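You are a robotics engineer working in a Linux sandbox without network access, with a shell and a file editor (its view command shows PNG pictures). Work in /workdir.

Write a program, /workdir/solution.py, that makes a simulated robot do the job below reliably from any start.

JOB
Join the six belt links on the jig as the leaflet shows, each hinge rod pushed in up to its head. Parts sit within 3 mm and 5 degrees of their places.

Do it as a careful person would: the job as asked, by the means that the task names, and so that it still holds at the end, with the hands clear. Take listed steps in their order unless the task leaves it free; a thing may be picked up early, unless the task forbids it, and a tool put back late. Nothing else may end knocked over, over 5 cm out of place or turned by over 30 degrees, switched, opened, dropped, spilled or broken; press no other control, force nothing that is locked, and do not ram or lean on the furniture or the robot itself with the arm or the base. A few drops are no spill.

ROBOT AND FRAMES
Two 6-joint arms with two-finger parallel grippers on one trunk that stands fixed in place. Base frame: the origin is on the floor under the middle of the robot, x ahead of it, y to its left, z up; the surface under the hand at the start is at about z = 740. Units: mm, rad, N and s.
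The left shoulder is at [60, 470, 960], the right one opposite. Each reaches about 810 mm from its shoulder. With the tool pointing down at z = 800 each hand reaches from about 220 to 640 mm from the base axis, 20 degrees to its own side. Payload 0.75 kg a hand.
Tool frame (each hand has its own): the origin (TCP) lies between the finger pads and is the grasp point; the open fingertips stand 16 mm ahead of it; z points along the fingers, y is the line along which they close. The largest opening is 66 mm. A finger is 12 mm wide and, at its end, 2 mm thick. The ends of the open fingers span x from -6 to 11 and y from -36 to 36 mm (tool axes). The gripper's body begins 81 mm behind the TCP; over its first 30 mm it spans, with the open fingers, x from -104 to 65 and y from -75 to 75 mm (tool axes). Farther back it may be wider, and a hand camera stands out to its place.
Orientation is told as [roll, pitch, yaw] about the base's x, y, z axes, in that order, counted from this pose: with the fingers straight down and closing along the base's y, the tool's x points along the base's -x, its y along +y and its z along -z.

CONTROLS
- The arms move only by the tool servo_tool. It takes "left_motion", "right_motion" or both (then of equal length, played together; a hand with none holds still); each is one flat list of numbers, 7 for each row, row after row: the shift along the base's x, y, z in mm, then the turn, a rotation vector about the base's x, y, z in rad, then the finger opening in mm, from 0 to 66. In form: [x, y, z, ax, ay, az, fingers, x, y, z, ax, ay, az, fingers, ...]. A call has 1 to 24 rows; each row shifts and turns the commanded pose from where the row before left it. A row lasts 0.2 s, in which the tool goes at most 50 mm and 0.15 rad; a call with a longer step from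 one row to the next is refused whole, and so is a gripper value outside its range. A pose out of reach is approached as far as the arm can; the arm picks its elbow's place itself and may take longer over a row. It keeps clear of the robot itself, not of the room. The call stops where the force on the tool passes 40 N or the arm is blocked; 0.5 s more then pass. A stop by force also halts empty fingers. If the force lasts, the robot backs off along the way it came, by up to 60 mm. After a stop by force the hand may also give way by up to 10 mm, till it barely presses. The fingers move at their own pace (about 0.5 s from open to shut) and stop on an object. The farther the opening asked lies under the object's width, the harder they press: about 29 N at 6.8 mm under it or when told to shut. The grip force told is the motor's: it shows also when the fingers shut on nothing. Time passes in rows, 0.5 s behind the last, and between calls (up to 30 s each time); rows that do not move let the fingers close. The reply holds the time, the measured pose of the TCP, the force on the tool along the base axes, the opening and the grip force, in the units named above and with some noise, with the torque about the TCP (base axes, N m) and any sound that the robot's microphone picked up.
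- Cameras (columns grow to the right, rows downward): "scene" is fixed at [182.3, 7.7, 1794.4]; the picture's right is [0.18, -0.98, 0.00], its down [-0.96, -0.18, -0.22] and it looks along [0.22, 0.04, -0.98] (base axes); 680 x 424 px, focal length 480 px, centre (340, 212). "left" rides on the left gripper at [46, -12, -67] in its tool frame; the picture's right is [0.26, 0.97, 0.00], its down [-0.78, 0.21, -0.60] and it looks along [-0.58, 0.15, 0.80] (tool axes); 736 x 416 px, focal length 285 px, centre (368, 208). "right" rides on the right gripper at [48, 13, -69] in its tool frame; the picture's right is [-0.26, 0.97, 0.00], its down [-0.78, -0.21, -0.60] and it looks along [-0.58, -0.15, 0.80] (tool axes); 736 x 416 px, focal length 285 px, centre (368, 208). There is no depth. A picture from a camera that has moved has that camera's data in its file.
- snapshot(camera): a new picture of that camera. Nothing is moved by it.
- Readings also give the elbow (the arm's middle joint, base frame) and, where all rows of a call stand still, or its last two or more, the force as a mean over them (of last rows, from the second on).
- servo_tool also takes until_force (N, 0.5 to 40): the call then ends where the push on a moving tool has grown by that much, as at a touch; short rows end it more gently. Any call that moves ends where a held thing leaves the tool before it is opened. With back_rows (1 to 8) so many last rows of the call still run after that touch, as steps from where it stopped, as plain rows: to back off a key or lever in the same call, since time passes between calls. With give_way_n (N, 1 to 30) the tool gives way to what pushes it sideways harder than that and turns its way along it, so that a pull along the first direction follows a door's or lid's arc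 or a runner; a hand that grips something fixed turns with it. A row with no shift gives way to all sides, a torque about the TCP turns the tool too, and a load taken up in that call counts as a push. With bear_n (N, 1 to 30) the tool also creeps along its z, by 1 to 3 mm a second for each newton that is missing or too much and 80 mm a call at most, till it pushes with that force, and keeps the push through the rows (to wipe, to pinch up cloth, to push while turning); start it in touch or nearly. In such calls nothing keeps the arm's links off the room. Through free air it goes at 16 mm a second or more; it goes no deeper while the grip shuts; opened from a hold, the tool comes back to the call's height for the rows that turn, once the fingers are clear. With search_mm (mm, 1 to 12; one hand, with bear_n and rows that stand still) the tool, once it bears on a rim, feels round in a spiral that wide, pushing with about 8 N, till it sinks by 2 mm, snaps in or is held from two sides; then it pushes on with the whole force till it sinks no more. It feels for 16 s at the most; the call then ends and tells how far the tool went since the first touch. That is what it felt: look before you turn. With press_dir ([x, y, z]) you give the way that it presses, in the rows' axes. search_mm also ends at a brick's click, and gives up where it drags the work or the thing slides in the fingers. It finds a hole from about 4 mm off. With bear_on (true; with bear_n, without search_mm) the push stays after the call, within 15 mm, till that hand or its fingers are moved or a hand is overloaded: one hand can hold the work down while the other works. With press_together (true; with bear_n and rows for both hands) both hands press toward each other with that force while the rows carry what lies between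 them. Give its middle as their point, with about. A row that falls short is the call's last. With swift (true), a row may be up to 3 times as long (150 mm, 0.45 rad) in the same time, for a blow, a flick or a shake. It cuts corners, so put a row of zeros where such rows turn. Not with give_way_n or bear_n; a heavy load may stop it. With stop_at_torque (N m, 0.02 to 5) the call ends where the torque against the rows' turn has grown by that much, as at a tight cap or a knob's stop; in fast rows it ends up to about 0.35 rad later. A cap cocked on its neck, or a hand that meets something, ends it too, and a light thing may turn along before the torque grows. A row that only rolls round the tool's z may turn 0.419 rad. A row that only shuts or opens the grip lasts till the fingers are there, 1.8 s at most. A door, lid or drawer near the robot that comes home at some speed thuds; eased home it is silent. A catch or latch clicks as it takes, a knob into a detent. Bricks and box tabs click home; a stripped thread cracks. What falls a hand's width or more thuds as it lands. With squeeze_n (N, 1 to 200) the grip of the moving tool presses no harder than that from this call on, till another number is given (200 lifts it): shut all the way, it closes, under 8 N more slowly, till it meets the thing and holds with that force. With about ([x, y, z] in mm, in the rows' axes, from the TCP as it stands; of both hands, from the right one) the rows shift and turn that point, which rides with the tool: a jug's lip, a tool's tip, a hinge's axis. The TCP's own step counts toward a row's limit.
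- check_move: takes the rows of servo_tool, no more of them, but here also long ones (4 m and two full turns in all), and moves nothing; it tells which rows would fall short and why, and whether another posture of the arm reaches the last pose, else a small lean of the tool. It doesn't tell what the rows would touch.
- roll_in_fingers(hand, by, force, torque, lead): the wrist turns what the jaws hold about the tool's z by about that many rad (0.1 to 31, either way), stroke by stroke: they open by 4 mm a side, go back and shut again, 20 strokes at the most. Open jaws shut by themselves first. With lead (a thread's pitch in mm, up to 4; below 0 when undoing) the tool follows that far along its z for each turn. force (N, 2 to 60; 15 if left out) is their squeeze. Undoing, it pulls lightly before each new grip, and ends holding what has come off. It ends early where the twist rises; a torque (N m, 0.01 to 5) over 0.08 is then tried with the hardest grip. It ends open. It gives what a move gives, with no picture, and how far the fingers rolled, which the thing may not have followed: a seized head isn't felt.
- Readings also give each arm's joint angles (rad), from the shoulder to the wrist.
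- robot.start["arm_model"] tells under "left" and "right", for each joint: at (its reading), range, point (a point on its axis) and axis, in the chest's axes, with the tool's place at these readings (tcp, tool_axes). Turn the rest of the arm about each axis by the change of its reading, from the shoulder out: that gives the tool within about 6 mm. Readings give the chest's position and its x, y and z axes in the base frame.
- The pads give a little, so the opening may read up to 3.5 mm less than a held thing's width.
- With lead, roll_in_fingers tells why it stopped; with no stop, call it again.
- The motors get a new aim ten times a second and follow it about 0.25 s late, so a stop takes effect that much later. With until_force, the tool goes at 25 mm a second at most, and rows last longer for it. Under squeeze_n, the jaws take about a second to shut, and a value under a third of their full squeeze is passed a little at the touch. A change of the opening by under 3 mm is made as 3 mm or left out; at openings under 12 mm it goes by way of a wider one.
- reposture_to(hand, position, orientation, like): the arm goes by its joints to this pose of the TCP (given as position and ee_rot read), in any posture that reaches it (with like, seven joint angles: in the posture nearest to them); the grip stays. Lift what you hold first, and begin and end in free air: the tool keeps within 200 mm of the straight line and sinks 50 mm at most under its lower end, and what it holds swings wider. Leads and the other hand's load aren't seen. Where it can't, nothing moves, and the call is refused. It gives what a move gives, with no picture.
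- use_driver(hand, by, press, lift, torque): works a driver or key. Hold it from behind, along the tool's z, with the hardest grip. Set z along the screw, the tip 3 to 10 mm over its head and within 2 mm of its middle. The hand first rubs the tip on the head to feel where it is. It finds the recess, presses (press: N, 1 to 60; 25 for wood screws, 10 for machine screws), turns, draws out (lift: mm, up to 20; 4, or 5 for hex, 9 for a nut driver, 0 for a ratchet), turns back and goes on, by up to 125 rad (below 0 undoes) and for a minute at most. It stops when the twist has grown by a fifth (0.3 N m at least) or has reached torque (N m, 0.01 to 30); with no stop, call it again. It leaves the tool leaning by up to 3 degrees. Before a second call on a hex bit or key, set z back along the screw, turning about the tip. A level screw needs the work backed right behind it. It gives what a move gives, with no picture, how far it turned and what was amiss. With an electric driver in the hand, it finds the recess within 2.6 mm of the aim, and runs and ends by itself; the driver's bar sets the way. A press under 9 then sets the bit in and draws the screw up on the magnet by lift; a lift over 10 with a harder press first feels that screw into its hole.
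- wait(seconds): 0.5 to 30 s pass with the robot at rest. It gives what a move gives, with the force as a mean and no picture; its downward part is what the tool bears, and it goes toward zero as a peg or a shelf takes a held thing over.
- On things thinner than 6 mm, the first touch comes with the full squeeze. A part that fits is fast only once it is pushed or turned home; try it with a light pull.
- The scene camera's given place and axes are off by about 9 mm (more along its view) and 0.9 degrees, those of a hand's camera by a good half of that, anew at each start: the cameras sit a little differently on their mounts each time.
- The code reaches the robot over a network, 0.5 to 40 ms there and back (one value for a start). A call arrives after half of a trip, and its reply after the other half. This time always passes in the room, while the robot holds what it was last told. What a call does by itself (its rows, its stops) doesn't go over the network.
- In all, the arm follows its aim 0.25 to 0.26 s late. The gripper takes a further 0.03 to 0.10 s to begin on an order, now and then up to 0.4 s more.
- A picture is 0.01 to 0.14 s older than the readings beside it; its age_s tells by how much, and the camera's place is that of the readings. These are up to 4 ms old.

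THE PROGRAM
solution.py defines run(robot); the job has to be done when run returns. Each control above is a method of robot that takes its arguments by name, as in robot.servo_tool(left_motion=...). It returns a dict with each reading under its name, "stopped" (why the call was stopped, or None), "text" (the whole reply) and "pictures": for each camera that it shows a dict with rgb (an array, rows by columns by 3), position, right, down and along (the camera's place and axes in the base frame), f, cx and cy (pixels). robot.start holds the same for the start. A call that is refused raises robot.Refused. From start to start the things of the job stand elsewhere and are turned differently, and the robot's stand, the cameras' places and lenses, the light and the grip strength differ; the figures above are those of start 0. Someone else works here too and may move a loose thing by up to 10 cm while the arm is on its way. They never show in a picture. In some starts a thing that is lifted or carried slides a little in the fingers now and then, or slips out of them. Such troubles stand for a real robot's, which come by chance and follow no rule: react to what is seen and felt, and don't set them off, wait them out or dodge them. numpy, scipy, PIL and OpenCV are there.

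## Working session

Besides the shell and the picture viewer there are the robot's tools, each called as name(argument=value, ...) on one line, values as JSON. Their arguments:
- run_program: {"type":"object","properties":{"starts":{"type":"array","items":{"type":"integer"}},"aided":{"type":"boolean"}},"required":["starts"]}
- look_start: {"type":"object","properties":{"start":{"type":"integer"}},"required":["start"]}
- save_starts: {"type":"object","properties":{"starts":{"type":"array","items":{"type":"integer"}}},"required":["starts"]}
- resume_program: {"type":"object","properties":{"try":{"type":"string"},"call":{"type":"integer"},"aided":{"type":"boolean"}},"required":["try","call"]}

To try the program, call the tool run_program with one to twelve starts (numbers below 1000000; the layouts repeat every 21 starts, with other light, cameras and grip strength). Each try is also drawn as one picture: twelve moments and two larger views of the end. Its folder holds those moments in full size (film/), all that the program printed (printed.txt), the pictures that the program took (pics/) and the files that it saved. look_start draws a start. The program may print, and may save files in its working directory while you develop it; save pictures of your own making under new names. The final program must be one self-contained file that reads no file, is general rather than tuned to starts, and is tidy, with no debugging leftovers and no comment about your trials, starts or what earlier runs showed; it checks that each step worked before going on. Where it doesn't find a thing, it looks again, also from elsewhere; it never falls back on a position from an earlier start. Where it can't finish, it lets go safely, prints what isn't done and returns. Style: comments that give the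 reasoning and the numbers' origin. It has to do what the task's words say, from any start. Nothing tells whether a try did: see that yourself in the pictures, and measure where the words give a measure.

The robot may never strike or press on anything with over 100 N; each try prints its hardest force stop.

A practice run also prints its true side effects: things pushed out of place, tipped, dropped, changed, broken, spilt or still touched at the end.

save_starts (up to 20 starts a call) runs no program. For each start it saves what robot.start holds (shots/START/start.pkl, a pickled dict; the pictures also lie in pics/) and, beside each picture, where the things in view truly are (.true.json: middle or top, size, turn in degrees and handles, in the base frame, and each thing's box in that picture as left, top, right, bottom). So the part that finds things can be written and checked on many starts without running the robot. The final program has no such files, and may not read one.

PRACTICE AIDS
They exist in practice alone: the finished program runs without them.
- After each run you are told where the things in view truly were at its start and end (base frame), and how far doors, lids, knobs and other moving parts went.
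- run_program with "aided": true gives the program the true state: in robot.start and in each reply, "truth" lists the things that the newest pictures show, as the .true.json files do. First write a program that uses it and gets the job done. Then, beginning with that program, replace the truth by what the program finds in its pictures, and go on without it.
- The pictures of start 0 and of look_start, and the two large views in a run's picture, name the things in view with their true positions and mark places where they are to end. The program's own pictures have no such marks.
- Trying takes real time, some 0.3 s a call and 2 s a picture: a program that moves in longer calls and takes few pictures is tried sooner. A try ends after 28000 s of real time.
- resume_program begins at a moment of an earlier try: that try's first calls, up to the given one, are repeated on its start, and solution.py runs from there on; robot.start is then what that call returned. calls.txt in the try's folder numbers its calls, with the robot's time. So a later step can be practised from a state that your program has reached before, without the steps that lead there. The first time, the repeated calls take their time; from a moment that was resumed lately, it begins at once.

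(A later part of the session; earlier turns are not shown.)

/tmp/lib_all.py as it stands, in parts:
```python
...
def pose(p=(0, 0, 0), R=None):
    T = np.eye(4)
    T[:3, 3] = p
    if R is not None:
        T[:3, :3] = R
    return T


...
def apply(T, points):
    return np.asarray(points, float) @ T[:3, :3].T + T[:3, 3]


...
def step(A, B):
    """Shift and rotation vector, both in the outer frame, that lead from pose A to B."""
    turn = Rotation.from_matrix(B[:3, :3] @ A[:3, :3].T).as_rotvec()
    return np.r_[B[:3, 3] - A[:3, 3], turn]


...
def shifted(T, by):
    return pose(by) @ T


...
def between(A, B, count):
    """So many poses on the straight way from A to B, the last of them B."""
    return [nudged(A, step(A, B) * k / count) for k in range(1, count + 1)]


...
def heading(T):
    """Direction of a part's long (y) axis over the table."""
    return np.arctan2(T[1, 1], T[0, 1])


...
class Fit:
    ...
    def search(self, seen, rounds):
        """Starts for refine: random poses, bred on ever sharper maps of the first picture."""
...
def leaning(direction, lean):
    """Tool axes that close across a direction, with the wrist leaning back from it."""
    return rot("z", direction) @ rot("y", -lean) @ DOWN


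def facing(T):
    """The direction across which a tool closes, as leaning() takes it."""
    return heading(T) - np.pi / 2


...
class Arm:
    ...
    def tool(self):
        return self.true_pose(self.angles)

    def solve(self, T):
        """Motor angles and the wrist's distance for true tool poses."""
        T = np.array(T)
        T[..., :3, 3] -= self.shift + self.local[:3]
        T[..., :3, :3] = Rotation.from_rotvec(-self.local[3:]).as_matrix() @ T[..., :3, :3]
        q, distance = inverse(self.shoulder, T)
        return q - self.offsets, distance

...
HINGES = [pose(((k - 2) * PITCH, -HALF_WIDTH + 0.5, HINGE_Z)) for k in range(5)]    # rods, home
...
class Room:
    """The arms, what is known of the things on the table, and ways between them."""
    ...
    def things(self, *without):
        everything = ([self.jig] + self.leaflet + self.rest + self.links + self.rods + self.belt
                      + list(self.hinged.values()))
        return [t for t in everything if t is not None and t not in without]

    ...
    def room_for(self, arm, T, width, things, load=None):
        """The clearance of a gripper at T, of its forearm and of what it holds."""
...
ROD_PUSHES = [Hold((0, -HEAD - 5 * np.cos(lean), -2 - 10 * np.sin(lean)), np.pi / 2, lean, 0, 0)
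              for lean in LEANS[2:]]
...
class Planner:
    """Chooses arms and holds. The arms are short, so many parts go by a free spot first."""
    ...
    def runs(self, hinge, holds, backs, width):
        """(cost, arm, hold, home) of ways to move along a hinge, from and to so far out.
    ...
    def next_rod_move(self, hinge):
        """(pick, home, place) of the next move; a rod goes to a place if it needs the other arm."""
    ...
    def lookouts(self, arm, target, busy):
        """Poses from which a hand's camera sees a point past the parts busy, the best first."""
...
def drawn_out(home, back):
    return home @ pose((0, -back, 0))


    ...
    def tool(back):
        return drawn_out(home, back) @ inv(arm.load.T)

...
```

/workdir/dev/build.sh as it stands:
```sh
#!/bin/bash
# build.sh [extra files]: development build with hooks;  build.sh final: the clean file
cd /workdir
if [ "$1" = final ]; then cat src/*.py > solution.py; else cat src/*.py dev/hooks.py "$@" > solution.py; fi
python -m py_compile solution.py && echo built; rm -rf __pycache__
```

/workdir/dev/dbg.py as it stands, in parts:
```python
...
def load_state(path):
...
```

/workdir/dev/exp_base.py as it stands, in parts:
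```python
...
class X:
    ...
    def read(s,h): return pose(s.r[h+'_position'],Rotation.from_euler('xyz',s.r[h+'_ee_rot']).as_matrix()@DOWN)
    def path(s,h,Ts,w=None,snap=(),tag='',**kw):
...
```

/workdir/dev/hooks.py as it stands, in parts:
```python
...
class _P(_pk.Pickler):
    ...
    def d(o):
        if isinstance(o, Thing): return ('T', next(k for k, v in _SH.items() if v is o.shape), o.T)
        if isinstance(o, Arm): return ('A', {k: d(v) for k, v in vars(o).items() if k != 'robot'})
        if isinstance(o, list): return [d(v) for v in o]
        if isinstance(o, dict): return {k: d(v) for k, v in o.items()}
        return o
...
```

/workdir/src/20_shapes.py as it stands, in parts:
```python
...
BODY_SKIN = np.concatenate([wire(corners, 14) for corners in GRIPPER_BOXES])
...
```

```bash
cd /workdir; cat > /tmp/a.py <<'E'
import sys; sys.path.insert(0,'dev')
from dbg import *
room=load_state('runs/014_start1/state_677.pkl'); P=Planner(room)
pick,home,place=P.next_rod_move(4); arm=pick.arm
print(room.jig.T[:3,3], np.degrees(heading(room.jig.T)), np.degrees(np.arccos(home[2,2])))
for b in (113,60,33,20,8,0):
    T=drawn_out(home,b)@pick.hold.T
    print(b,arm.solve(T),room.room_for(arm,T,9.4,room.things()))
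room=load_state('runs/014_start1/state_731.pkl'); P=Planner(room)
for r in P.runs(4,ROD_PUSHES,(56,0),0)[:8]: print(r[0],r[1].hand,np.degrees(np.arccos(-r[2].T[2,2])),np.degrees(np.arccos(r[3][2,2])))
for a in room.arms: print(a.hand,len(P.lookouts(a,apply(home,(0,-25,0)),[])))
for s,c,k in ((2,3443,4),(19,666,3)):
    room=load_state(f'runs/014_start{s}/state_{c}.pkl'); P=Planner(room); home=room.jig.T@HINGES[k]
    print(room.jig.T[:3,3], np.degrees(heading(room.jig.T)))
    for r in P.runs(k,ROD_PUSHES,(46,0),0)[:4]: print(r[0],r[1].hand,np.degrees(np.arccos(-r[2].T[2,2])),np.degrees(np.arccos(r[3][2,2])))
    for a in room.arms: print(a.hand,len(P.lookouts(a,apply(home,(0,-25,0)),[])))
E
python /tmp/a.py; n=$(grep -n "TAKE orange" runs/014_start19/log.txt | tail -1 | cut -d: -f1); tail -n +$n runs/014_start19/log.txt | grep -v learn | cut -c1-200 | head -40
```

```text
[449.12 -26.48 785.  ] -0.4366139494955931 8.537736462515939e-07
113 (array([ 1.11,  0.4 ,  2.06, -0.76,  0.59,  1.82]), np.float64(363.6221191313569)) 40.0
60 (array([ 0.99,  0.45,  1.95, -0.72,  0.57,  1.66]), np.float64(389.14780077619747)) 40.0
33 (array([ 0.93,  0.49,  1.89, -0.69,  0.56,  1.57]), np.float64(404.20881580000537)) 26.997152710276225
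20 (array([ 0.91,  0.51,  1.85, -0.67,  0.56,  1.53]), np.float64(411.89546182664236)) 22.500000000000014
8 (array([ 0.89,  0.52,  1.82, -0.65,  0.56,  1.49]), np.float64(419.22360341554327)) 10.499999999999964
0 (array([ 0.87,  0.53,  1.8 , -0.64,  0.57,  1.46]), np.float64(424.2272996703525)) 2.499999999999993
0.038692190558412276 right 27.999999999999996 8.537736462515939e-07
0.10093414960113412 right 19.999999999999993 8.537736462515939e-07
0.1608652381980153 right 35.0 8.537736462515939e-07
0.2655849933176751 right 41.0 8.537736462515939e-07
0.3528514559173916 right 46.0 8.537736462515939e-07
0.7332668349086325 right 46.0 14.323944879766895
1.1028514559173916 right 46.0 28.647889758037447
1.1786999515561953 right 41.0 14.323944879766895
left 0
right 0
[451.85  -2.84 785.  ] -1.2454246009395795
0.038692190558412276 right 27.999999999999996 0.0
0.10093414960113412 right 19.999999999999993 0.0
0.1608652381980153 right 35.0 0.0
0.2655849933176751 right 41.0 0.0
left 0
right 0
[462.96  14.47 785.  ] 0.7951290353620594
0.038692190558412276 right 27.999999999999996 8.537736462515939e-07
0.10093414960113412 right 19.999999999999993 8.537736462515939e-07
0.1608652381980153 left 35.0 8.537736462515939e-07
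0.1608652381980153 right 35.0 8.537736462515939e-07
left 0
right 0
[610|1288] TAKE orange right cost 1.1 at [ 366.5 -319.3  769. ] lean 10 tip [ 0.  -7.9 -5. ] w 22.0 slide [0. 0. 0.] way [-0. -0. -1.]
[615|1304]     fit190 look_closely sc 0.85 n 126 mv [ 1.9 -5.3 -0.1][-0.4  0.  -2.6] sd [0.2 0.4 1.1][0.5 0.  0.1]
[616|1306]     approach right ok=True n=1 miss [ 0.4 -2.3 -1.8] turn [-0.6 -0.1 -0.8] lag [ 10.8  -2.9 -12.5 -19.1  -1.8  16.9] F [1.1 0.4 2.5]
[618|1307]     fit191 look_closely sc 0.85 n 124 mv [-0.1  0.1  0.1][-0.2 -0.  -0.1] sd [0.2 0.4 0.7][0.4 0.  0.1]
[618|1307]     fit192 look_closely sc 0.84 n 250 mv [ 0.  -0.1  0. ][ 0.1 -0.   0. ] sd [0.1 0.2 0.5][0.3 0.  0.1]
[619|1310]     approach right ok=True n=1 miss [ 0.  -1.1 -1.2] turn [-0.6  0.3 -0.3] lag [ 10.8  -2.9 -12.5 -19.1  -1.8  16.9] F [0.5 0.7 2.5]
[623|1315]     grip right 0 -> 9.7 miss before [ 0.6 -1.9 -0.2] F [-0.5 -0.1  1.3]
[629|1331]     fit193 sight_jig sc 0.70 n 1357 mv [ 1.6  0.5 -0. ][ 0.  -0.6  0.2] sd [0.2 0.3 0.2][0.1 0.1 0.1]
[632|1337]     fit194 sight_jig sc 0.69 n 387 mv [-0.9  3.3  0.7][-0.3 -0.4 -0. ] sd [0.3 0.6 0.4][0.1 0.2 0.1]
[635|1340]     fit195 sight_jig sc 0.68 n 311 mv [-0.   0.1 -0.4][ 0. -0.  0.] sd [0.2 0.4 0.3][0.1 0.1 0.1]
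[637|1341]     fit196 sight_jig sc 0.69 n 1346 mv [-0.1 -0.3 -0.1][-0. -0. -0.] sd [0.1 0.3 0.2][0.1 0.1 0.1]
[637|1341]     fit197 check_rod_in_hand sc 0.86 n 126 mv [-0.4  0.4  0.4][-0.4 -0.  -1.1] sd [0.1 0.2 0.2][0.6 0.  0.6]
[640|1349]     approach right ok=True n=3 miss [0.4 0.4 0.4] turn [-0.  -0.  -0.2] lag [ -3.5   2.5 -34.9   6.5  24.   -6.7] F [-3.8 -6.2  1.5]
[642|1350]     fit198 sight_jig sc 0.66 n 299 mv [ 0.4  0.4 -0.4][-0.   0.1  0. ] sd [0.2 0.3 0.3][0.1 0.1 0.1]
[644|1351]     fit199 sight_jig sc 0.70 n 1352 mv [-0.2  0.1  0.3][-0.1 -0.1  0. ] sd [0.1 0.3 0.2][0.1 0.1 0.1]
[644|1351]     fit200 check_rod_in_hand sc 0.81 n 121 mv [ 0.  -1.5 -0.2][ 0.3  0.  -0. ] sd [0.2 0.3 0.3][0.5 0.  0.5]
[647|1354]     fit201 sight_jig sc 0.68 n 247 mv [ 0.1  0.1 -0.1][ 0.  -0.   0.1] sd [0.2 0.2 0.2][0.1 0.1 0.1]
[649|1355]     fit202 sight_jig sc 0.70 n 1346 mv [ 0. -0.  0.][-0. -0.  0.] sd [0.1 0.3 0.2][0.1 0.1 0.1]
[649|1355]     fit203 check_rod_in_hand sc 0.87 n 108 mv [0.  1.7 0.1][-0.1 -0.  -0. ] sd [0.2 0.3 0.3][0.5 0.  0.5]
[655|1365]     grip right 22.0 -> 21.6 miss before [3.3 0.6 0.4] F [-3.9 -4.6  2. ]
[658|1367]     fit204 sight_jig sc 0.69 n 1344 mv [ 0.   0.3 -0.4][ 0.1  0.1 -0.1] sd [0.1 0.3 0.2][0.1 0.1 0.1]
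[658|1367]     fit205 check_hinge sc 0.94 n 53 mv [ -0.  -12.5  -0.1][0.1 0.  0.4] sd [0.4 0.2 0.3][1.1 0.  1.2]
[658|1367]     fit206 check_hinge sc 0.94 n 53 mv [-0.   0.5 -0.1][ 0.1 -0.   0.4] sd [0.4 0.2 0.4][1.1 0.  1.2]
[658|1367]     fit207 check_hinge sc 0.58 n 47 mv [-0.1 -4.1 -0.1][0.1 0.  0. ] sd [0.4 0.4 0.4][1.4 0.  1.5]
[658|1367]     fit208 check_hinge sc 0.56 n 47 mv [-0.   8.8 -0. ][ 0.1  0.  -0.1] sd [0.4 0.4 0.4][1.3 0.  1.4]
[658|1367]     fit209 check_hinge sc 0.43 n 47 mv [-0.  -0.1 -0. ][ 0.1  0.  -0.1] sd [0.4 1.8 0.4][1.4 0.  1.5]
[658|1367]     fit210 check_hinge sc 0.42 n 56 mv [-0.1  1.1 -0.1][ 0.3  0.  -0.2] sd [0.4 5.7 0.4][1.2 0.  1.4]
[658|1367]     fit211 check_hinge sc 0.29 n 86 mv [-0.1  0.3 -0.1][-0.5  0.   0.4] sd [0.4 2.  0.4][1.3 0.  1.4]
[666|1397] SURVEY belt 6 hinged [0, 1, 2, 3] links [] rods 1
[666|1397] MISHAP the hinge can't be watched ['run', 'work', 'move_a_rod', 'push_home', 'post_watcher']
[669|1403]     grip right 22.0 -> 21.6 miss before [  0.1   3.8 -10.4] F [-1.3  3.4 -0.4]
[672|1406] SURVEY belt 6 hinged [0, 1, 2, 3] links [] rods 1
[672|1406] MISHAP the hinge can't be watched ['run', 'work', 'move_a_rod', 'push_home', 'post_watcher']
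[675|1413]     grip right 22.0 -> 21.6 miss before [  0.3   5.5 -10.6] F [-0.6 -0.5  1.4]
[678|1416] SURVEY belt 6 hinged [0, 1, 2, 3] links [] rods 1
[678|1416] END real 1590 cpu 142 pics 134
```

```bash
cd /workdir; awk -F'[][|]' '$2>=3340 && $2<=3440' runs/014_start2/log.txt | grep -v learn | cut -c1-250 | head -60; cat > /tmp/a.py <<'E'
import sys; sys.path.insert(0,'dev')
from dbg import *
import os
for c in (3370,3373,3374,3375):
    room=load_state(f'runs/014_start2/state_{c}.pkl'); a=room.arms[1]
    print(c,a.read[:3,3],a.read[:3,2],np.degrees(facing(a.read)),a.angles,'body min r',np.hypot(*apply(a.read,BODY_SKIN)[:,:2].T).min(), 'min x',apply(a.read,BODY_SKIN)[:,0].min())
E
python /tmp/a.py
```

```text
[3344|7364] SURVEY belt 6 hinged [0, 1, 2, 3] links [] rods 1
[3344|7364] TAKE orange right cost 2.2 at [ 363.2 -371.2  769. ] lean 35 tip [ 0.  -7.1 -5. ] w 22.0 slide [0. 0. 0.] way [-0. -0. -1.]
[3349|7382]     fit751 look_closely sc 0.88 n 101 mv [-3.6 -1.8  0.5][-0.3 -0.   0.2] sd [0.2 1.7 1.8][0.6 0.  0.1]
[3350|7384]     approach right ok=True n=1 miss [1.  0.2 1. ] turn [-0.3 -0.   0.3] lag [ -2.1  27.  -15.1 -14.4 -15.2  26.6] F [0.  0.2 2.6]
[3352|7386]     fit752 look_closely sc 0.86 n 122 mv [ 0.  -0.9  0.4][-0. -0. -0.] sd [0.1 0.7 0.5][0.3 0.  0.1]
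[3352|7386]     fit753 look_closely sc 0.86 n 223 mv [-0.  -0.1  0.2][-0.1 -0.  -0. ] sd [0.1 0.6 0.5][0.2 0.  0.1]
[3354|7391]     approach right ok=True n=2 miss [ 0.7  0.6 -0.1] turn [-0.1  0.1  0.2] lag [ -3.1  27.7 -15.1 -21.  -11.2  32.2] F [1.4 1.1 1.8]
[3360|7397]     grip right 0 -> 9.4 miss before [ 0.6 -0.1  1.3] F [-1.9 -1.3  0.4]
[3366|7414]     fit754 sight_jig sc 0.70 n 1151 mv [-0.4 -0.3  0.2][-0.1 -0.   0. ] sd [0.1 0.1 0.1][0.1 0.  0. ]
[3369|7419]     fit755 sight_jig sc 0.62 n 502 mv [ 1.  -3.9  2. ][-0.2 -0.6 -0. ] sd [0.5 0.5 0.5][0.1 0.2 0.1]
[3370|7421] TEXT ["right hand out of reach, approached as far as the arm can: row 2 (row 2: the arm would meet the robot's body; short by 10.0 mm and 0.0 rad)"]
[3370|7421] MISHAP the right arm stopped: out of reach ['work', 'move_a_rod', 'thread', 'travel', 'go']
[3373|7424] TEXT ["right hand out of reach, approached as far as the arm can: row 1 (row 1: the arm would meet the robot's body; short by 9.0 mm and 0.105 rad)"]
[3373|7424] MISHAP the right arm stopped: out of reach ['work', 'free_the_hands', 'set_on_table', 'travel', 'go']
[3374|7425] TEXT ["right hand out of reach, approached as far as the arm can: row 1 (row 1: the arm would meet the robot's body; short by 26.0 mm and 0.052 rad)"]
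[3374|7425] MISHAP the right arm stopped: out of reach ['work', 'free_the_hands', 'set_on_table', 'travel', 'go']
[3375|7425] TEXT ["right hand out of reach, approached as far as the arm can: row 1 (row 1: the arm would meet the robot's body; short by 8.0 mm and 0.105 rad)"]
[3375|7425] MISHAP the right arm stopped: out of reach ['work', 'free_the_hands', 'set_on_table', 'travel', 'go']
[3376|7427]     grip right 22.0 -> 21.3 miss before [0. 0. 0.] F [ 0.6 -2.6  1.4]
[3386|7461] SURVEY belt 6 hinged [0, 1, 2, 3] links [] rods 1
[3386|7461] TAKE orange right cost 0.3 at [ 297.7 -101.5  745.5] lean 8 tip [ 0.  -7.9 -5. ] w 22.0 slide [0. 0. 0.] way [-0. -0. -1.]
[3391|7481]     fit756 look_closely sc 0.89 n 126 mv [ 0.1  1.3 -0.5][ 0.3 -0.  -0.5] sd [0.1 0.7 1.3][0.6 0.  0.1]
[3392|7483]     approach right ok=True n=1 miss [ 0.7  0.7 -2. ] turn [ 0.1  0.1 -0.4] lag [ -4.3 -17.2   7.2   2.6  -3.  -14.9] F [0.7 2.  2.7]
[3394|7484]     fit757 look_closely sc 0.88 n 126 mv [-0.2  0.6  0. ][0.1 0.  0.1] sd [0.1 0.5 0.7][0.4 0.  0.1]
[3394|7484]     fit758 look_closely sc 0.84 n 252 mv [ 0.1 -0.3  0.1][-0.1  0.  -0. ] sd [0.1 0.4 0.7][0.3 0.  0.1]
[3395|7487]     approach right ok=True n=1 miss [ 0.8  1.4 -1.1] turn [-0.  -0.2  0. ] lag [ -4.3 -17.2   7.2   2.6  -3.  -14.9] F [0.3 0.7 2.3]
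[3401|7493]     grip right 0 -> 9.4 miss before [ 0.3  1.5 -1.4] F [-4.5 -9.6 17.6]
[3407|7509]     fit759 sight_jig sc 0.69 n 1189 mv [-0.1  0.   0.2][ 0.1  0.1 -0. ] sd [0.1 0.1 0.1][0.1 0.  0. ]
[3410|7512]     fit760 sight_jig sc 0.69 n 376 mv [ 1.  -2.2  0. ][-0.1  0.3 -0.3] sd [0.6 0.5 1. ][0.2 0.2 0.1]
[3413|7515]     fit761 sight_jig sc 0.71 n 384 mv [-0.3  0.  -0.2][-0.  0.  0.] sd [0.4 0.3 0.4][0.1 0.1 0.1]
[3415|7516]     fit762 sight_jig sc 0.70 n 1180 mv [ 0.1  0.1 -0. ][-0.1 -0.1 -0. ] sd [0.1 0.1 0.1][0.1 0.  0. ]
[3415|7516]     fit763 check_rod_in_hand sc 0.86 n 165 mv [ 0.3  2.  -2.4][ 1.  -0.   0.4] sd [0.1 0.2 0.2][0.2 0.  0.1]
[3417|7521]     approach right ok=True n=2 miss [ 0.5 -0.5 -0.2] turn [ 0.1  0.2 -0. ] lag [  0.2 -10.8  -3.7  -2.5   2.1  -7.3] F [-2.3 -4.7  1.4]
[3419|7522]     fit764 sight_jig sc 0.71 n 366 mv [-0.   0.2 -0. ][ 0.  0. -0.] sd [0.4 0.2 0.4][0.2 0.1 0.1]
[3421|7523]     fit765 sight_jig sc 0.70 n 1172 mv [ 0.1 -0.3  0.2][ 0.1 -0.   0.1] sd [0.1 0.1 0.1][0.1 0.  0. ]
[3421|7523]     fit766 check_rod_in_hand sc 0.86 n 150 mv [-0.  -0.3  0.3][-0.3 -0.  -0.1] sd [0.1 0.2 0.2][0.2 0.  0.1]
[3424|7526]     fit767 sight_jig sc 0.71 n 338 mv [ 0.2 -0.3 -0. ][-0. -0. -0.] sd [0.4 0.2 0.4][0.2 0.1 0.1]
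[3426|7528]     fit768 sight_jig sc 0.70 n 1170 mv [-0.1  0.1 -0. ][-0.  0.  0.] sd [0.1 0.1 0.1][0.1 0.  0. ]
[3426|7528]     fit769 check_rod_in_hand sc 0.89 n 124 mv [-0.1 -0.3  0.3][-0.3 -0.  -0.1] sd [0.1 0.5 0.6][0.5 0.  0.1]
[3432|7537]     grip right 22.0 -> 21.3 miss before [ 2.  -1.5  0.6] F [-0.2  0.   1.8]
[3435|7540]     fit770 sight_jig sc 0.69 n 1172 mv [-0.2 -0.2  0.1][-0.1  0.  -0. ] sd [0.1 0.1 0.1][0.1 0.  0. ]
[3435|7540]     fit771 check_hinge sc 0.95 n 49 mv [ -0.3 -10.2  -0.6][0.6 0.  0. ] sd [0.4 0.2 0.3][1.  0.  1.4]
[3435|7540]     fit772 check_hinge sc 0.95 n 49 mv [-0.2  2.8 -0.4][ 0.9  0.  -0.2] sd [0.5 0.2 0.3][1.  0.  1.3]
[3435|7540]     fit773 check_hinge sc 0.61 n 42 mv [-0.2 -2.  -0.5][ 0.9  0.  -0.4] sd [0.5 0.3 0.3][1.2 0.  1.6]
[3435|7540]     fit774 check_hinge sc 0.45 n 38 mv [-0.2  2.6 -0.3][ 1.3  0.  -0.6] sd [0.5 1.1 0.4][1.3 0.  1.6]
[3435|7540]     fit775 check_hinge sc 0.50 n 36 mv [-0.2  3.9 -0.4][ 1.5 -0.  -0.7] sd [0.5 1.8 0.4][1.2 0.  1.6]
[3435|7540]     fit776 check_hinge sc 0.47 n 42 mv [-0.2 -0.3 -0.4][-0.2  0.   0.1] sd [0.5 3.3 0.3][1.1 0.  1.6]
[3435|7540]     fit777 check_hinge sc 0.32 n 60 mv [-0.2  3.1 -0.3][ 2.1  0.  -1. ] sd [0.5 5.  0.4][1.1 0.  1.6]
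3370 [259.  -78.4 813.3] [ 0.6   0.04 -0.8 ] 1.2506143537421532 [ 1.37  0.48  1.93 -0.96  0.79  2.08] body min r 106.21357253366673 min x 92.2446828218803
3373 [258.3 -79.9 810.6] [ 0.6   0.04 -0.8 ] 1.1436314318963865 [ 1.37  0.49  1.94 -0.96  0.79  2.09] body min r 106.33668204196202 min x 91.92136702674213
3374 [258.3 -80.  810.6] [ 0.6   0.04 -0.8 ] 1.0749471942150408 [ 1.37  0.49  1.94 -0.96  0.79  2.08] body min r 106.18359630269941 min x 91.95436058190629
3375 [258.3 -80.  810.5] [ 0.6   0.04 -0.8 ] 1.0749471942150408 [ 1.37  0.49  1.94 -0.96  0.79  2.08] body min r 106.18359630269941 min x 91.95436058190629
```

View /workdir/runs/014_start2/film.png

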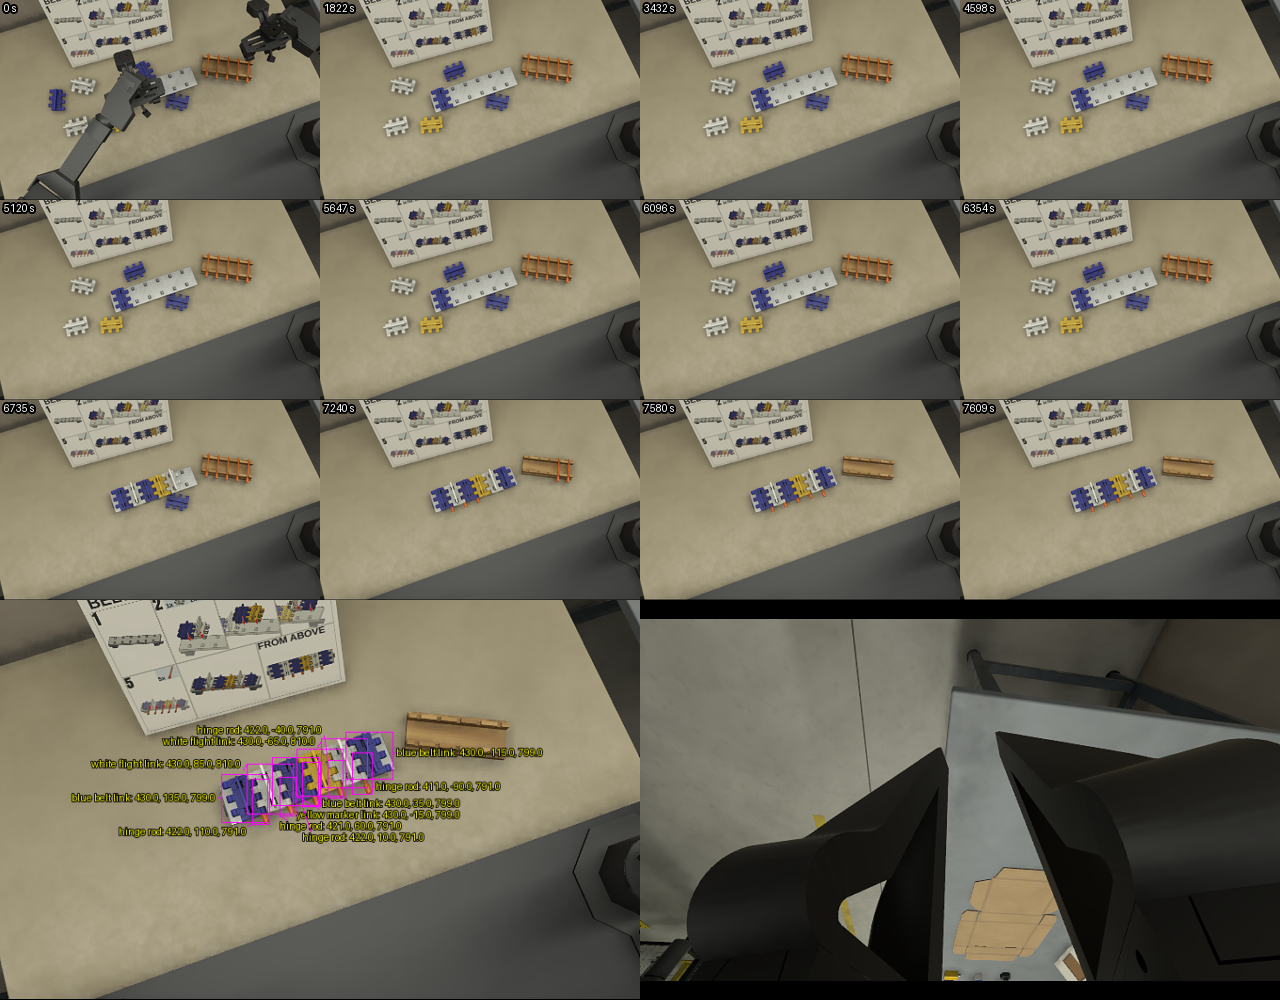

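```bash
cd /workdir; cat > dev/exp_body.py <<'E'
import re
def dev_run(robot):
    room = Room(robot)
    out = open('body.txt', 'w')
    for arm in room.arms[1:]:
        for lean in (10, 35, 46):
            for z in (790, 900):
                for y in (-300, -200, -100, 0, 80):
                    Ts = [pose((400, y, z), leaning(0, np.radians(lean)))]
                    Ts = between(arm.read, Ts[0], 2) + [shifted(Ts[0], (-12 * k, 0, 0)) for k in range(1, 23)]
                    rows = []; last = arm.read
                    for T in Ts:
                        rows += [*step(last, T), 66]; last = T
                    try:
                        rep = robot.check_move(**{arm.hand + '_motion': [float(v) for v in rows]})
                        print(lean, z, y, rep['text'][:900].replace('\n', ' / '), file=out, flush=True)
                    except robot.Refused as e:
                        print(lean, z, y, 'REF', e, file=out, flush=True)
E
dev/build.sh dev/exp_body.py
```

```text
built
```

run_program(starts=[0])

```text
start 0: the program ran to its end; ended at 1 s after 30 calls; force stops 0; side effects: none; picture: runs/015_start0/film.png
truly, at the start (base frame, mm): blue belt link middle [590.0, 338.0, 754.0], turned -174.0 degrees; white flight link middle [424.0, 423.0, 765.0], turned 11.0 degrees; blue belt link middle [384.0, 58.0, 754.0], turned -138.0 degrees; yellow marker link middle [331.0, 224.0, 754.0], turned -14.0 degrees; white flight link middle [559.0, 129.0, 765.0], turned -48.0 degrees; blue belt link middle [486.0, 294.0, 754.0], turned -145.0 degrees; hinge rod middle [415.0, -193.0, 769.0], turned -103.0 degrees; hinge rod middle [406.0, -232.0, 769.0], turned -103.0 degrees; hinge rod middle [396.0, -271.0, 769.0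], turned -103.0 degrees; hinge rod middle [387.0, -310.0, 769.0], turned -103.0 degrees; hinge rod middle [378.0, -349.0, 769.0], turned -103.0 degrees; notched rod rest middle [406.0, -273.0, 755.0], turned -103.0 degrees
truly, at the end (base frame, mm): blue belt link middle [590.0, 338.0, 754.0], turned -174.0 degrees; white flight link middle [424.0, 423.0, 765.0], turned 11.0 degrees; blue belt link middle [384.0, 58.0, 754.0], turned -138.0 degrees; yellow marker link middle [331.0, 224.0, 754.0], turned -14.0 degrees; white flight link middle [559.0, 129.0, 765.0], turned -48.0 degrees; blue belt link middle [486.0, 294.0, 754.0], turned -145.0 degrees; hinge rod middle [415.0, -193.0, 769.0], turned -103.0 degrees; hinge rod middle [406.0, -232.0, 769.0], turned -103.0 degrees; hinge rod middle [396.0, -271.0, 769.0], turned -103.0 degrees; hinge rod middle [387.0, -310.0, 769.0], turned -103.0 degrees; hinge rod middle [378.0, -349.0, 769.0], turned -103.0 degrees; notched rod rest middle [406.0, -273.0, 755.0], turned -103.0 degrees
```

```bash
cd /workdir; cut -c1-420 runs/015_start0/body.txt
```

```text
10 790 -300 right hand would fall short: row 19, 20, 21, 22, 23, 24 (row 19: the arm would meet the robot's body; short by 14.0 mm and 0.0 rad; no clear posture reaches the last pose from here)
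10 790 -200 right hand would fall short: row 19, 20, 21, 22, 23, 24 (row 19: the arm would meet the robot's body; short by 14.0 mm and 0.0 rad; no clear posture reaches the last pose from here)
10 790 -100 right hand would fall short: row 19, 20, 21, 22, 23, 24 (row 19: the arm would meet the robot's body; short by 14.0 mm and 0.0 rad; no clear posture reaches the last pose from here)
10 790 0 right hand would fall short: row 18, 19, 20, 21, 22, 23, 24 (row 18: the arm would meet the robot's body; short by 3.0 mm and 0.0 rad; no clear posture reaches the last pose from here)
10 790 80 right hand would fall short: row 2, 3, 4, 5, 18, 19, 20, 21, 22, 23, 24 (row 2: joint 2 at its end (1 is at the shoulder); short by 36.0 mm and 0.017 rad; no clear posture reaches the last pose from here)
10 900 -300 every row is in reach
10 900 -200 every row is in reach
10 900 -100 every row is in reach
10 900 0 every row is in reach
10 900 80 right hand would fall short: row 2, 3, 4, 5, 6, 7, 8, 9, 10, 11, 12, 13, 14, 15, 16, 17, 18, 19, 20, 21, 22, 23, 24 (row 2: the arm is stretched; short by 55.0 mm and 0.017 rad; another posture of the arm reaches the last pose)
35 790 -300 right hand would fall short: row 13, 14, 15, 16, 17, 18, 19, 20, 21, 22, 23, 24 (row 13: the arm would meet the robot's body; short by 11.0 mm and 0.0 rad; no clear posture reaches the last pose from here)
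35 790 -200 right hand would fall short: row 13, 14, 15, 16, 17, 18, 19, 20, 21, 22, 23, 24 (row 13: the arm would meet the robot's body; short by 11.0 mm and 0.0 rad; no clear posture reaches the last pose from here)
35 790 -100 right hand would fall short: row 13, 14, 15, 16, 17, 18, 19, 20, 21, 22, 23, 24 (row 13: the arm would meet the robot's body; short by 11.0 mm and 0.0 rad; no clear posture reaches the last pose from here)
35 790 0 right hand would fall short: row 13, 14, 15, 16, 17, 18, 19, 20, 21, 22, 23, 24 (row 13: the arm would meet the robot's body; short by 12.0 mm and 0.0 rad; no clear posture reaches the last pose from here)
35 790 80 right hand would fall short: row 13, 14, 15, 16, 17, 18, 19, 20, 21, 22, 23, 24 (row 13: the arm would meet the robot's body; short by 12.0 mm and 0.0 rad; no clear posture reaches the last pose from here)
35 900 -300 every row is in reach
35 900 -200 every row is in reach
35 900 -100 every row is in reach
35 900 0 every row is in reach
35 900 80 right hand would fall short: row 2, 3, 4, 5, 6, 7, 8, 9, 10, 11, 12, 13, 14, 15, 16, 17 (row 2: the arm would meet the other arm; short by 28.0 mm and 0.052 rad; another posture of the arm reaches the last pose)
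46 790 -300 right hand would fall short: row 12, 13, 14, 15, 16, 17, 18, 19, 20, 21, 22, 23, 24 (row 12: the arm would meet the robot's body; short by 3.0 mm and 0.0 rad; no clear posture reaches the last pose from here)
46 790 -200 right hand would fall short: row 12, 13, 14, 15, 16, 17, 18, 19, 20, 21, 22, 23, 24 (row 12: the arm would meet the robot's body; short by 3.0 mm and 0.0 rad; no clear posture reaches the last pose from here)
46 790 -100 right hand would fall short: row 12, 13, 14, 15, 16, 17, 18, 19, 20, 21, 22, 23, 24 (row 12: the arm would meet the robot's body; short by 3.0 mm and 0.0 rad; no clear posture reaches the last pose from here)
46 790 0 right hand would fall short: row 13, 14, 15, 16, 17, 18, 19, 20, 21, 22, 23, 24 (row 13: the arm would meet the robot's body; short by 15.0 mm and 0.0 rad; no clear posture reaches the last pose from here)
46 790 80 right hand would fall short: row 13, 14, 15, 16, 17, 18, 19, 20, 21, 22, 23, 24 (row 13: the arm would meet the robot's body; short by 15.0 mm and 0.0 rad; no clear posture reaches the last pose from here)
46 900 -300 every row is in reach
46 900 -200 every row is in reach
46 900 -100 every row is in reach
46 900 0 every row is in reach
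46 900 80 every row is in reach
```

```bash
cd /workdir; cat > dev/exp_body.py <<'E'
import re
def dev_run(robot):
    room = Room(robot)
    out = []
    for arm in room.arms[1:]:
        for lean in (0, 10, 20, 28, 35, 41, 46):
            for z in (755, 790, 820, 850, 880):
                for face in (0, 0.6, 1.2, -0.6):
                    Ts = [pose((400, -250, z), leaning(face, np.radians(lean)))]
                    Ts = between(arm.read, Ts[0], 2) + [shifted(Ts[0], (-12 * k, 0, 0)) for k in range(1, 23)]
                    rows = []; last = arm.read
                    for T in Ts:
                        rows += [*step(last, T), 66]; last = T
                    rep = robot.check_move(**{arm.hand + '_motion': [float(v) for v in rows]})
                    m = re.search(r"\(row (\d+): ([^;]*); short by ([\d.]+)", rep['text'])
                    out.append((lean, z, face, m and m.groups()))
    _pk.dump(out, open('body.pkl', 'wb'))
E
dev/build.sh dev/exp_body.py
```

```text
built
```

run_program(starts=[0])

```text
start 0: the program ran to its end; ended at 3 s after 140 calls; force stops 0; side effects: none; picture: runs/016_start0/film.png
truly, at the start (base frame, mm): blue belt link middle [590.0, 338.0, 754.0], turned -174.0 degrees; white flight link middle [424.0, 423.0, 765.0], turned 11.0 degrees; blue belt link middle [384.0, 58.0, 754.0], turned -138.0 degrees; yellow marker link middle [331.0, 224.0, 754.0], turned -14.0 degrees; white flight link middle [559.0, 129.0, 765.0], turned -48.0 degrees; blue belt link middle [486.0, 294.0, 754.0], turned -145.0 degrees; hinge rod middle [415.0, -193.0, 769.0], turned -103.0 degrees; hinge rod middle [406.0, -232.0, 769.0], turned -103.0 degrees; hinge rod middle [396.0, -271.0, 769.0],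 turned -103.0 degrees; hinge rod middle [387.0, -310.0, 769.0], turned -103.0 degrees; hinge rod middle [378.0, -349.0, 769.0], turned -103.0 degrees; notched rod rest middle [406.0, -273.0, 755.0], turned -103.0 degrees
truly, at the end (base frame, mm): blue belt link middle [590.0, 338.0, 754.0], turned -174.0 degrees; white flight link middle [424.0, 423.0, 765.0], turned 11.0 degrees; blue belt link middle [384.0, 58.0, 754.0], turned -138.0 degrees; yellow marker link middle [331.0, 224.0, 754.0], turned -14.0 degrees; white flight link middle [559.0, 129.0, 765.0], turned -48.0 degrees; blue belt link middle [486.0, 294.0, 754.0], turned -145.0 degrees; hinge rod middle [415.0, -193.0, 769.0], turned -103.0 degrees; hinge rod middle [406.0, -232.0, 769.0], turned -103.0 degrees; hinge rod middle [396.0, -271.0, 769.0], turned -103.0 degrees; hinge rod middle [387.0, -310.0, 769.0], turned -103.0 degrees; hinge rod middle [378.0, -349.0, 769.0], turned -103.0 degrees; notched rod rest middle [406.0, -273.0, 755.0], turned -103.0 degrees
```

```bash
cd /workdir; cat > /tmp/a.py <<'E'
import sys; sys.path.insert(0,'dev')
from dbg import *
D=pickle.load(open('runs/016_start0/body.pkl','rb'))
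rows=[]
for face in (0,0.6,1.2,-0.6):
  print('face',face)
  for lean in (0,10,20,28,35,41,46):
    s=f'{lean:3d}: '
    for l,z,f,m in D:
        if l==lean and f==face:
            if m is None: s+='  ---'; rows.append((l,z,f,None))
            elif 'body' in m[1]: X=400-12*(int(m[0])-2)+float(m[2]); s+=f' {X:4.0f}'; rows.append((l,z,f,X))
            else: s+=' '+m[1][:4]
    print(s)
S=np.r_[BODY_SKIN]
for Zb in (880,890,900,910,920,930,940,950):
    need=[]
    for l,z,f,X in rows:
        if X is None: continue
        P=apply(pose((X,0,z),leaning(f,np.radians(l))),S); P=P[P[:,2]<Zb]
        need.append(P[:,0].min() if len(P) else 999)
    need=np.array(need); print(Zb,np.percentile(need,[0,25,50,75,90,97,100]))
E
python /tmp/a.py; grep -h "SURVEY" -m1 runs/01[24]*/log.txt | head -3; python - <<'E'
import sys; sys.path.insert(0,'dev')
from dbg import *
S=pickle.load(open('my/layouts.pkl','rb'))
for i in range(20): print(i,S[i]['jig'][:2,3]+S[i]['shift'],np.degrees(heading(S[i]['jig'])).round(1),S[i]['shift'],'rest',S[i]['rest'][:2,3]+S[i]['shift'],np.degrees(heading(S[i]['rods'][0])).round())
E
```

```text
face 0
  0:   236  199  190  ---  ---
 10:   258  210  193  ---  ---
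 20:   268  220  195  ---  ---
 28:   276  266  198  ---  ---
 35:   279  279  202  ---  ---
 41:   282  282  207  ---  ---
 46:   307  283  273  ---  ---
face 0.6
  0:   233  226  214  ---  ---
 10:   252  236  216  ---  ---
 20:   262  247  219  ---  ---
 28:  the   256  221  ---  ---
 35:   279  273 the   ---  ---
 41:  the  the   231 the  the 
 46:  the  the  the   ---  ---
face 1.2
  0:   243  238  223  ---  ---
 10:   257  242  224  ---  ---
 20:   261  249  227  ---  ---
 28:   267  250  230  ---  ---
 35:   271  252  232 the   ---
 41:   274  253  237 join the 
 46:  join  262  239 join the 
face -0.6
  0:   234  227  214  ---  ---
 10:   244  238  216  ---  ---
 20:   256  247  219  ---  ---
 28:   268  252  222  ---  ---
 35:   279  256  226  ---  ---
 41:   284  260  233  ---  ---
 46:   297  271  251  ---  ---
880 [ 95.99 136.03 157.07 166.25 173.75 999.   999.  ]
890 [ 95.99 131.64 152.3  163.93 171.53 173.62 178.01]
900 [ 95.99 128.96 146.8  159.85 170.77 173.62 178.01]
910 [ 89.39 126.84 142.18 158.95 170.77 173.62 178.01]
920 [ 80.86 124.6  141.02 158.6  170.77 173.62 178.01]
930 [ 72.34 121.84 139.2  158.46 170.16 173.   178.01]
940 [ 63.81 117.88 136.88 157.74 168.67 173.   178.01]
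950 [ 55.28 117.73 136.48 157.54 168.67 173.   178.01]
[12|31] SURVEY belt 0 hinged [] links [('b', 506, 286), ('b', 399, 48), ('b', 611, 330), ('y', 347, 216), ('w', 579, 119), ('w', 443, 418)] rods 5
[12|31] SURVEY belt 0 hinged [] links [('b', 492, 445), ('b', 494, 225), ('b', 526, -51), ('y', 306, 412), ('w', 367, -1), ('w', 527, 51)] rods 5
[12|31] SURVEY belt 0 hinged [] links [('b', 433, 23), ('b', 606, 162), ('b', 623, 271), ('y', 319, 377), ('w', 376, -85), ('w', 593, 41)] rods 5
0 [476.54  56.52] -0.5 [-19.16   7.66] rest [ 398.84 -280.34] -14.0
1 [477.27 -40.32] -0.4 [ 29.7 -14. ] rest [ 385.7 -348. ] -32.0
2 [423.8    8.89] -1.2 [-26.79  11.44] rest [ 413.21 -300.56] -29.0
3 [531.16 -35.89] 0.7 [11.57  4.15] rest [ 445.57 -333.85] 20.0
4 [429.71  60.94] 0.4 [-22.37  31.92] rest [ 373.63 -168.08] 34.0
5 [578.71  59.63] 0.4 [ -1.11 -19.95] rest [ 496.89 -291.95] 12.0
6 [478.16 112.34] -0.1 [ 6.84 25.99] rest [ 356.84 -120.01] 10.0
7 [527.67 -90.42] -0.1 [-15.59 -10.9 ] rest [ 396.41 -344.9 ] 35.0
8 [474.55  11.62] -0.9 [-5.78 14.66] rest [ 416.22 -315.34] 15.0
9 [477.4  160.45] -0.5 [22.89  2.59] rest [384.89 -37.41] 27.0
10 [572.92  60.13] -0.8 [-11.82  14.42] rest [ 382.18 -159.58] 11.0
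11 [431.87  64.27] 0.4 [42.03 15.45] rest [ 360.03 -160.55] 6.0
12 [479.04  58.59] 0.4 [ 15.12 -24.4 ] rest [ 459.12 -286.4 ] -27.0
13 [476.28 -40.2 ] -0.4 [ 2.75 10.97] rest [ 370.75 -259.03] -9.0
14 [479.98  58.26] 0.4 [  6.5  -28.72] rest [ 486.5  -226.72] -10.0
15 [530.45  10.31] 0.3 [  5.9  -19.27] rest [ 487.9  -251.27] 6.0
16 [530.36 -35.55] 0.8 [18.63 12.53] rest [ 338.63 -249.47] -5.0
17 [477.96 106.59] -0.1 [ 2.99 -6.78] rest [ 482.99 -242.78] 3.0
18 [526.46   7.77] -0.3 [-21.14   4.67] rest [ 584.86 -273.33] -4.0
19 [483.55  13.24] 0.8 [21.69 -2.35] rest [ 467.69 -356.35] 41.0
```

```bash
cd /workdir; grep -H -E "STOPPED|TEXT" runs/*/log.txt | cut -c1-220 | grep -v "robot's body"; echo; grep -H "isn't where" runs/*/log.txt | cut -c1-160; for d in runs/01[124]*; do echo $d $(grep -c "^.*TAKE" $d/log.txt); done
```

```text
runs/011_start1/log.txt:[135|317] STOPPED stopped in row 2 (left hand): the force on the tool passed its limit at 50 N (the readings are from after the stop); the commanded pose is now the measured one
runs/011_start1/log.txt:[177|414] STOPPED stopped in row 9 (left hand): the force on the tool passed its limit at 42 N (the readings are from after the stop); the commanded pose is now the measured one
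runs/011_start1/log.txt:[250|577] STOPPED stopped in row 9 (left hand): the force on the tool passed its limit at 44 N (the readings are from after the stop); the commanded pose is now the measured one
runs/011_start9/log.txt:[94|228] STOPPED stopped in row 10 (left hand): the force on the tool passed its limit at 42 N (the readings are from after the stop); the commanded pose is now the measured one
runs/012_start7/log.txt:[217|498] STOPPED stopped in row 4 (right hand): the held thing left the tool; the commanded pose is now the measured one
runs/014_start19/log.txt:[150|341] STOPPED stopped in row 9 (left hand): the held thing left the tool; the commanded pose is now the measured one
runs/014_start19/log.txt:[293|645] STOPPED stopped in row 4 (left hand): the held thing left the tool; the commanded pose is now the measured one
runs/014_start19/log.txt:[318|693] STOPPED stopped in row 4 (left hand): the held thing left the tool; the commanded pose is now the measured one

runs/012_start16/log.txt:[272|635] MISHAP the part isn't where it was ['run', 'move_a_link', 'take', 'take', 'look_closely']
runs/011_start1 6
runs/011_start4 7
runs/011_start9 5
runs/012_start0 8
runs/012_start1 2
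runs/012_start16 10
runs/012_start3 9
runs/012_start7 5
runs/012_start9 6
runs/014_start1 14
runs/014_start10 1
runs/014_start19 14
runs/014_start2 105
runs/014_start5 5
runs/014_start7 12
```

```bash
cd /workdir; awk -F'[][|]' '($2>=125 && $2<=160) || ($2>=275 && $2<=330)' runs/014_start19/log.txt | grep -v learn | cut -c1-230 | grep -E "SURVEY|TAKE|STOP|grip|in_hand"; sed -n '143,151p;286,294p;311,319p' runs/014_start19/calls.txt; python - <<'E'
import sys; sys.path.insert(0,'dev')
from dbg import *
for c in (150,293,318):
    room=load_state(f'runs/014_start19/state_{c}.pkl'); a=room.arms[0]
    print(c,(a.tool@a.load.T)[:3,3],a.load.shape.colour,a.opening,room.jig.T[:3,3])
E
```

```text
[129|296] SURVEY belt 2 hinged [] links [('b', 621, 371), ('b', 316, 28), ('y', 307, 523), ('w', 594, 273)] rods 5
[129|296] TAKE blue left cost 0.1 at [316.4  27.9 740. ] lean 28 tip [ 0.   8.  20.3] w 22.0 slide [0. 0. 0.] way [-0. -0. -1.]
[145|334]     grip left 0 -> 3.9 miss before [ 0.6 -1.3  1.5] F [-1.9  2.8  1.8]
[148|337]     fit36 check_link_in_hand sc 0.64 n 239 mv [-1.9  0.2 -0.6][-0.2 -0.8 -0.2] sd [0.1 0.1 0.1][0.1 0.2 0.1]
[150|341] STOPPED stopped in row 9 (left hand): the held thing left the tool; the commanded pose is now the measured one
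[152|344]     grip left 22.0 -> 22.1 miss before [ 0.  -0.1  0. ] F [ 1.6 -2.4 -0.3]
[158|361] SURVEY belt 2 hinged [] links [('b', 362, -5), ('b', 621, 371), ('y', 307, 523), ('w', 594, 273)] rods 5
[158|361] TAKE blue left cost 0.5 at [362.2  -4.6 740. ] lean 28 tip [ 0.   8.  20.3] w 22.0 slide [0. 0. 0.] way [-0. -0. -1.]
[276|610] SURVEY belt 5 hinged [] links [('b', 621, 371)] rods 5
[276|610] TAKE blue left cost 0.1 at [621.  370.9 740. ] lean 28 tip [ 0.   8.  20.3] w 22.0 slide [0. 0. 0.] way [-0. -0. -1.]
[289|640]     grip left 0 -> 4.1 miss before [-0.3 -0.5  0. ] F [1.3 0.1 4.8]
[292|643]     fit76 check_link_in_hand sc 0.65 n 242 mv [-0.3 -0.  -0.8][-0.8  0.1 -0.3] sd [0.1 0.1 0.1][0.1 0.2 0.1]
[293|645] STOPPED stopped in row 4 (left hand): the held thing left the tool; the commanded pose is now the measured one
[295|648]     grip left 22.0 -> 22.1 miss before [-0.1  0.1 -0.1] F [-2.9  1.3 -0.4]
[300|660] SURVEY belt 5 hinged [] links [('b', 647, 380)] rods 5
[300|660] TAKE blue left cost 2.3 at [646.9 380.3 740. ] lean 20 tip [-27.    7.1   4.7] w 22.0 slide [0. 0. 0.] way [-0. -0. -1.]
[314|688]     grip left 0 -> 12.4 miss before [-0.3 -0.1  1.4] F [-1.7  0.4  2.8]
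[317|690]     fit80 check_link_in_hand sc 0.80 n 68 mv [-1.8 -0.3 -0.2][ 0.5 -1.2  0.2] sd [0.3 0.2 0.5][0.5 0.8 0.3]
[318|693] STOPPED stopped in row 4 (left hand): the held thing left the tool; the commanded pose is now the measured one
[320|696]     grip left 22.0 -> 22.1 miss before [0. 0. 0.] F [-3.8  0.6 -1.2]
[325|708] SURVEY belt 5 hinged [] links [('b', 576, 393)] rods 5
[325|708] TAKE blue left cost 0.1 at [575.9 393.2 740. ] lean 28 tip [ 0.   8.  20.3] w 22.0 slide [0. 0. 0.] way [-0. -0. -1.]
143 331.4 s servo_tool
144 332.1 s servo_tool
145 334.3 s servo_tool
146 335.6 s servo_tool
147 336.7 s wait
148 336.7 s snapshot
149 338.4 s servo_tool
150 341.3 s servo_tool
151 342.4 s wait
286 637.1 s servo_tool
287 637.8 s servo_tool
288 638.5 s servo_tool
289 640.3 s servo_tool
290 641.6 s servo_tool
291 642.7 s wait
292 642.7 s snapshot
293 645.0 s servo_tool
294 646.1 s wait
311 684.8 s servo_tool
312 685.5 s servo_tool
313 686.3 s servo_tool
314 688.0 s servo_tool
315 689.4 s servo_tool
316 690.4 s wait
317 690.4 s snapshot
318 692.8 s servo_tool
319 693.8 s wait
150 [360.96   6.68 815.86] blue 0.0 [462.96  14.47 785.  ]
293 [615.09 371.6  859.86] blue 0.0 [462.96  14.47 785.  ]
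318 [650.91 378.46 864.76] blue 0.0 [462.96  14.47 785.  ]
```

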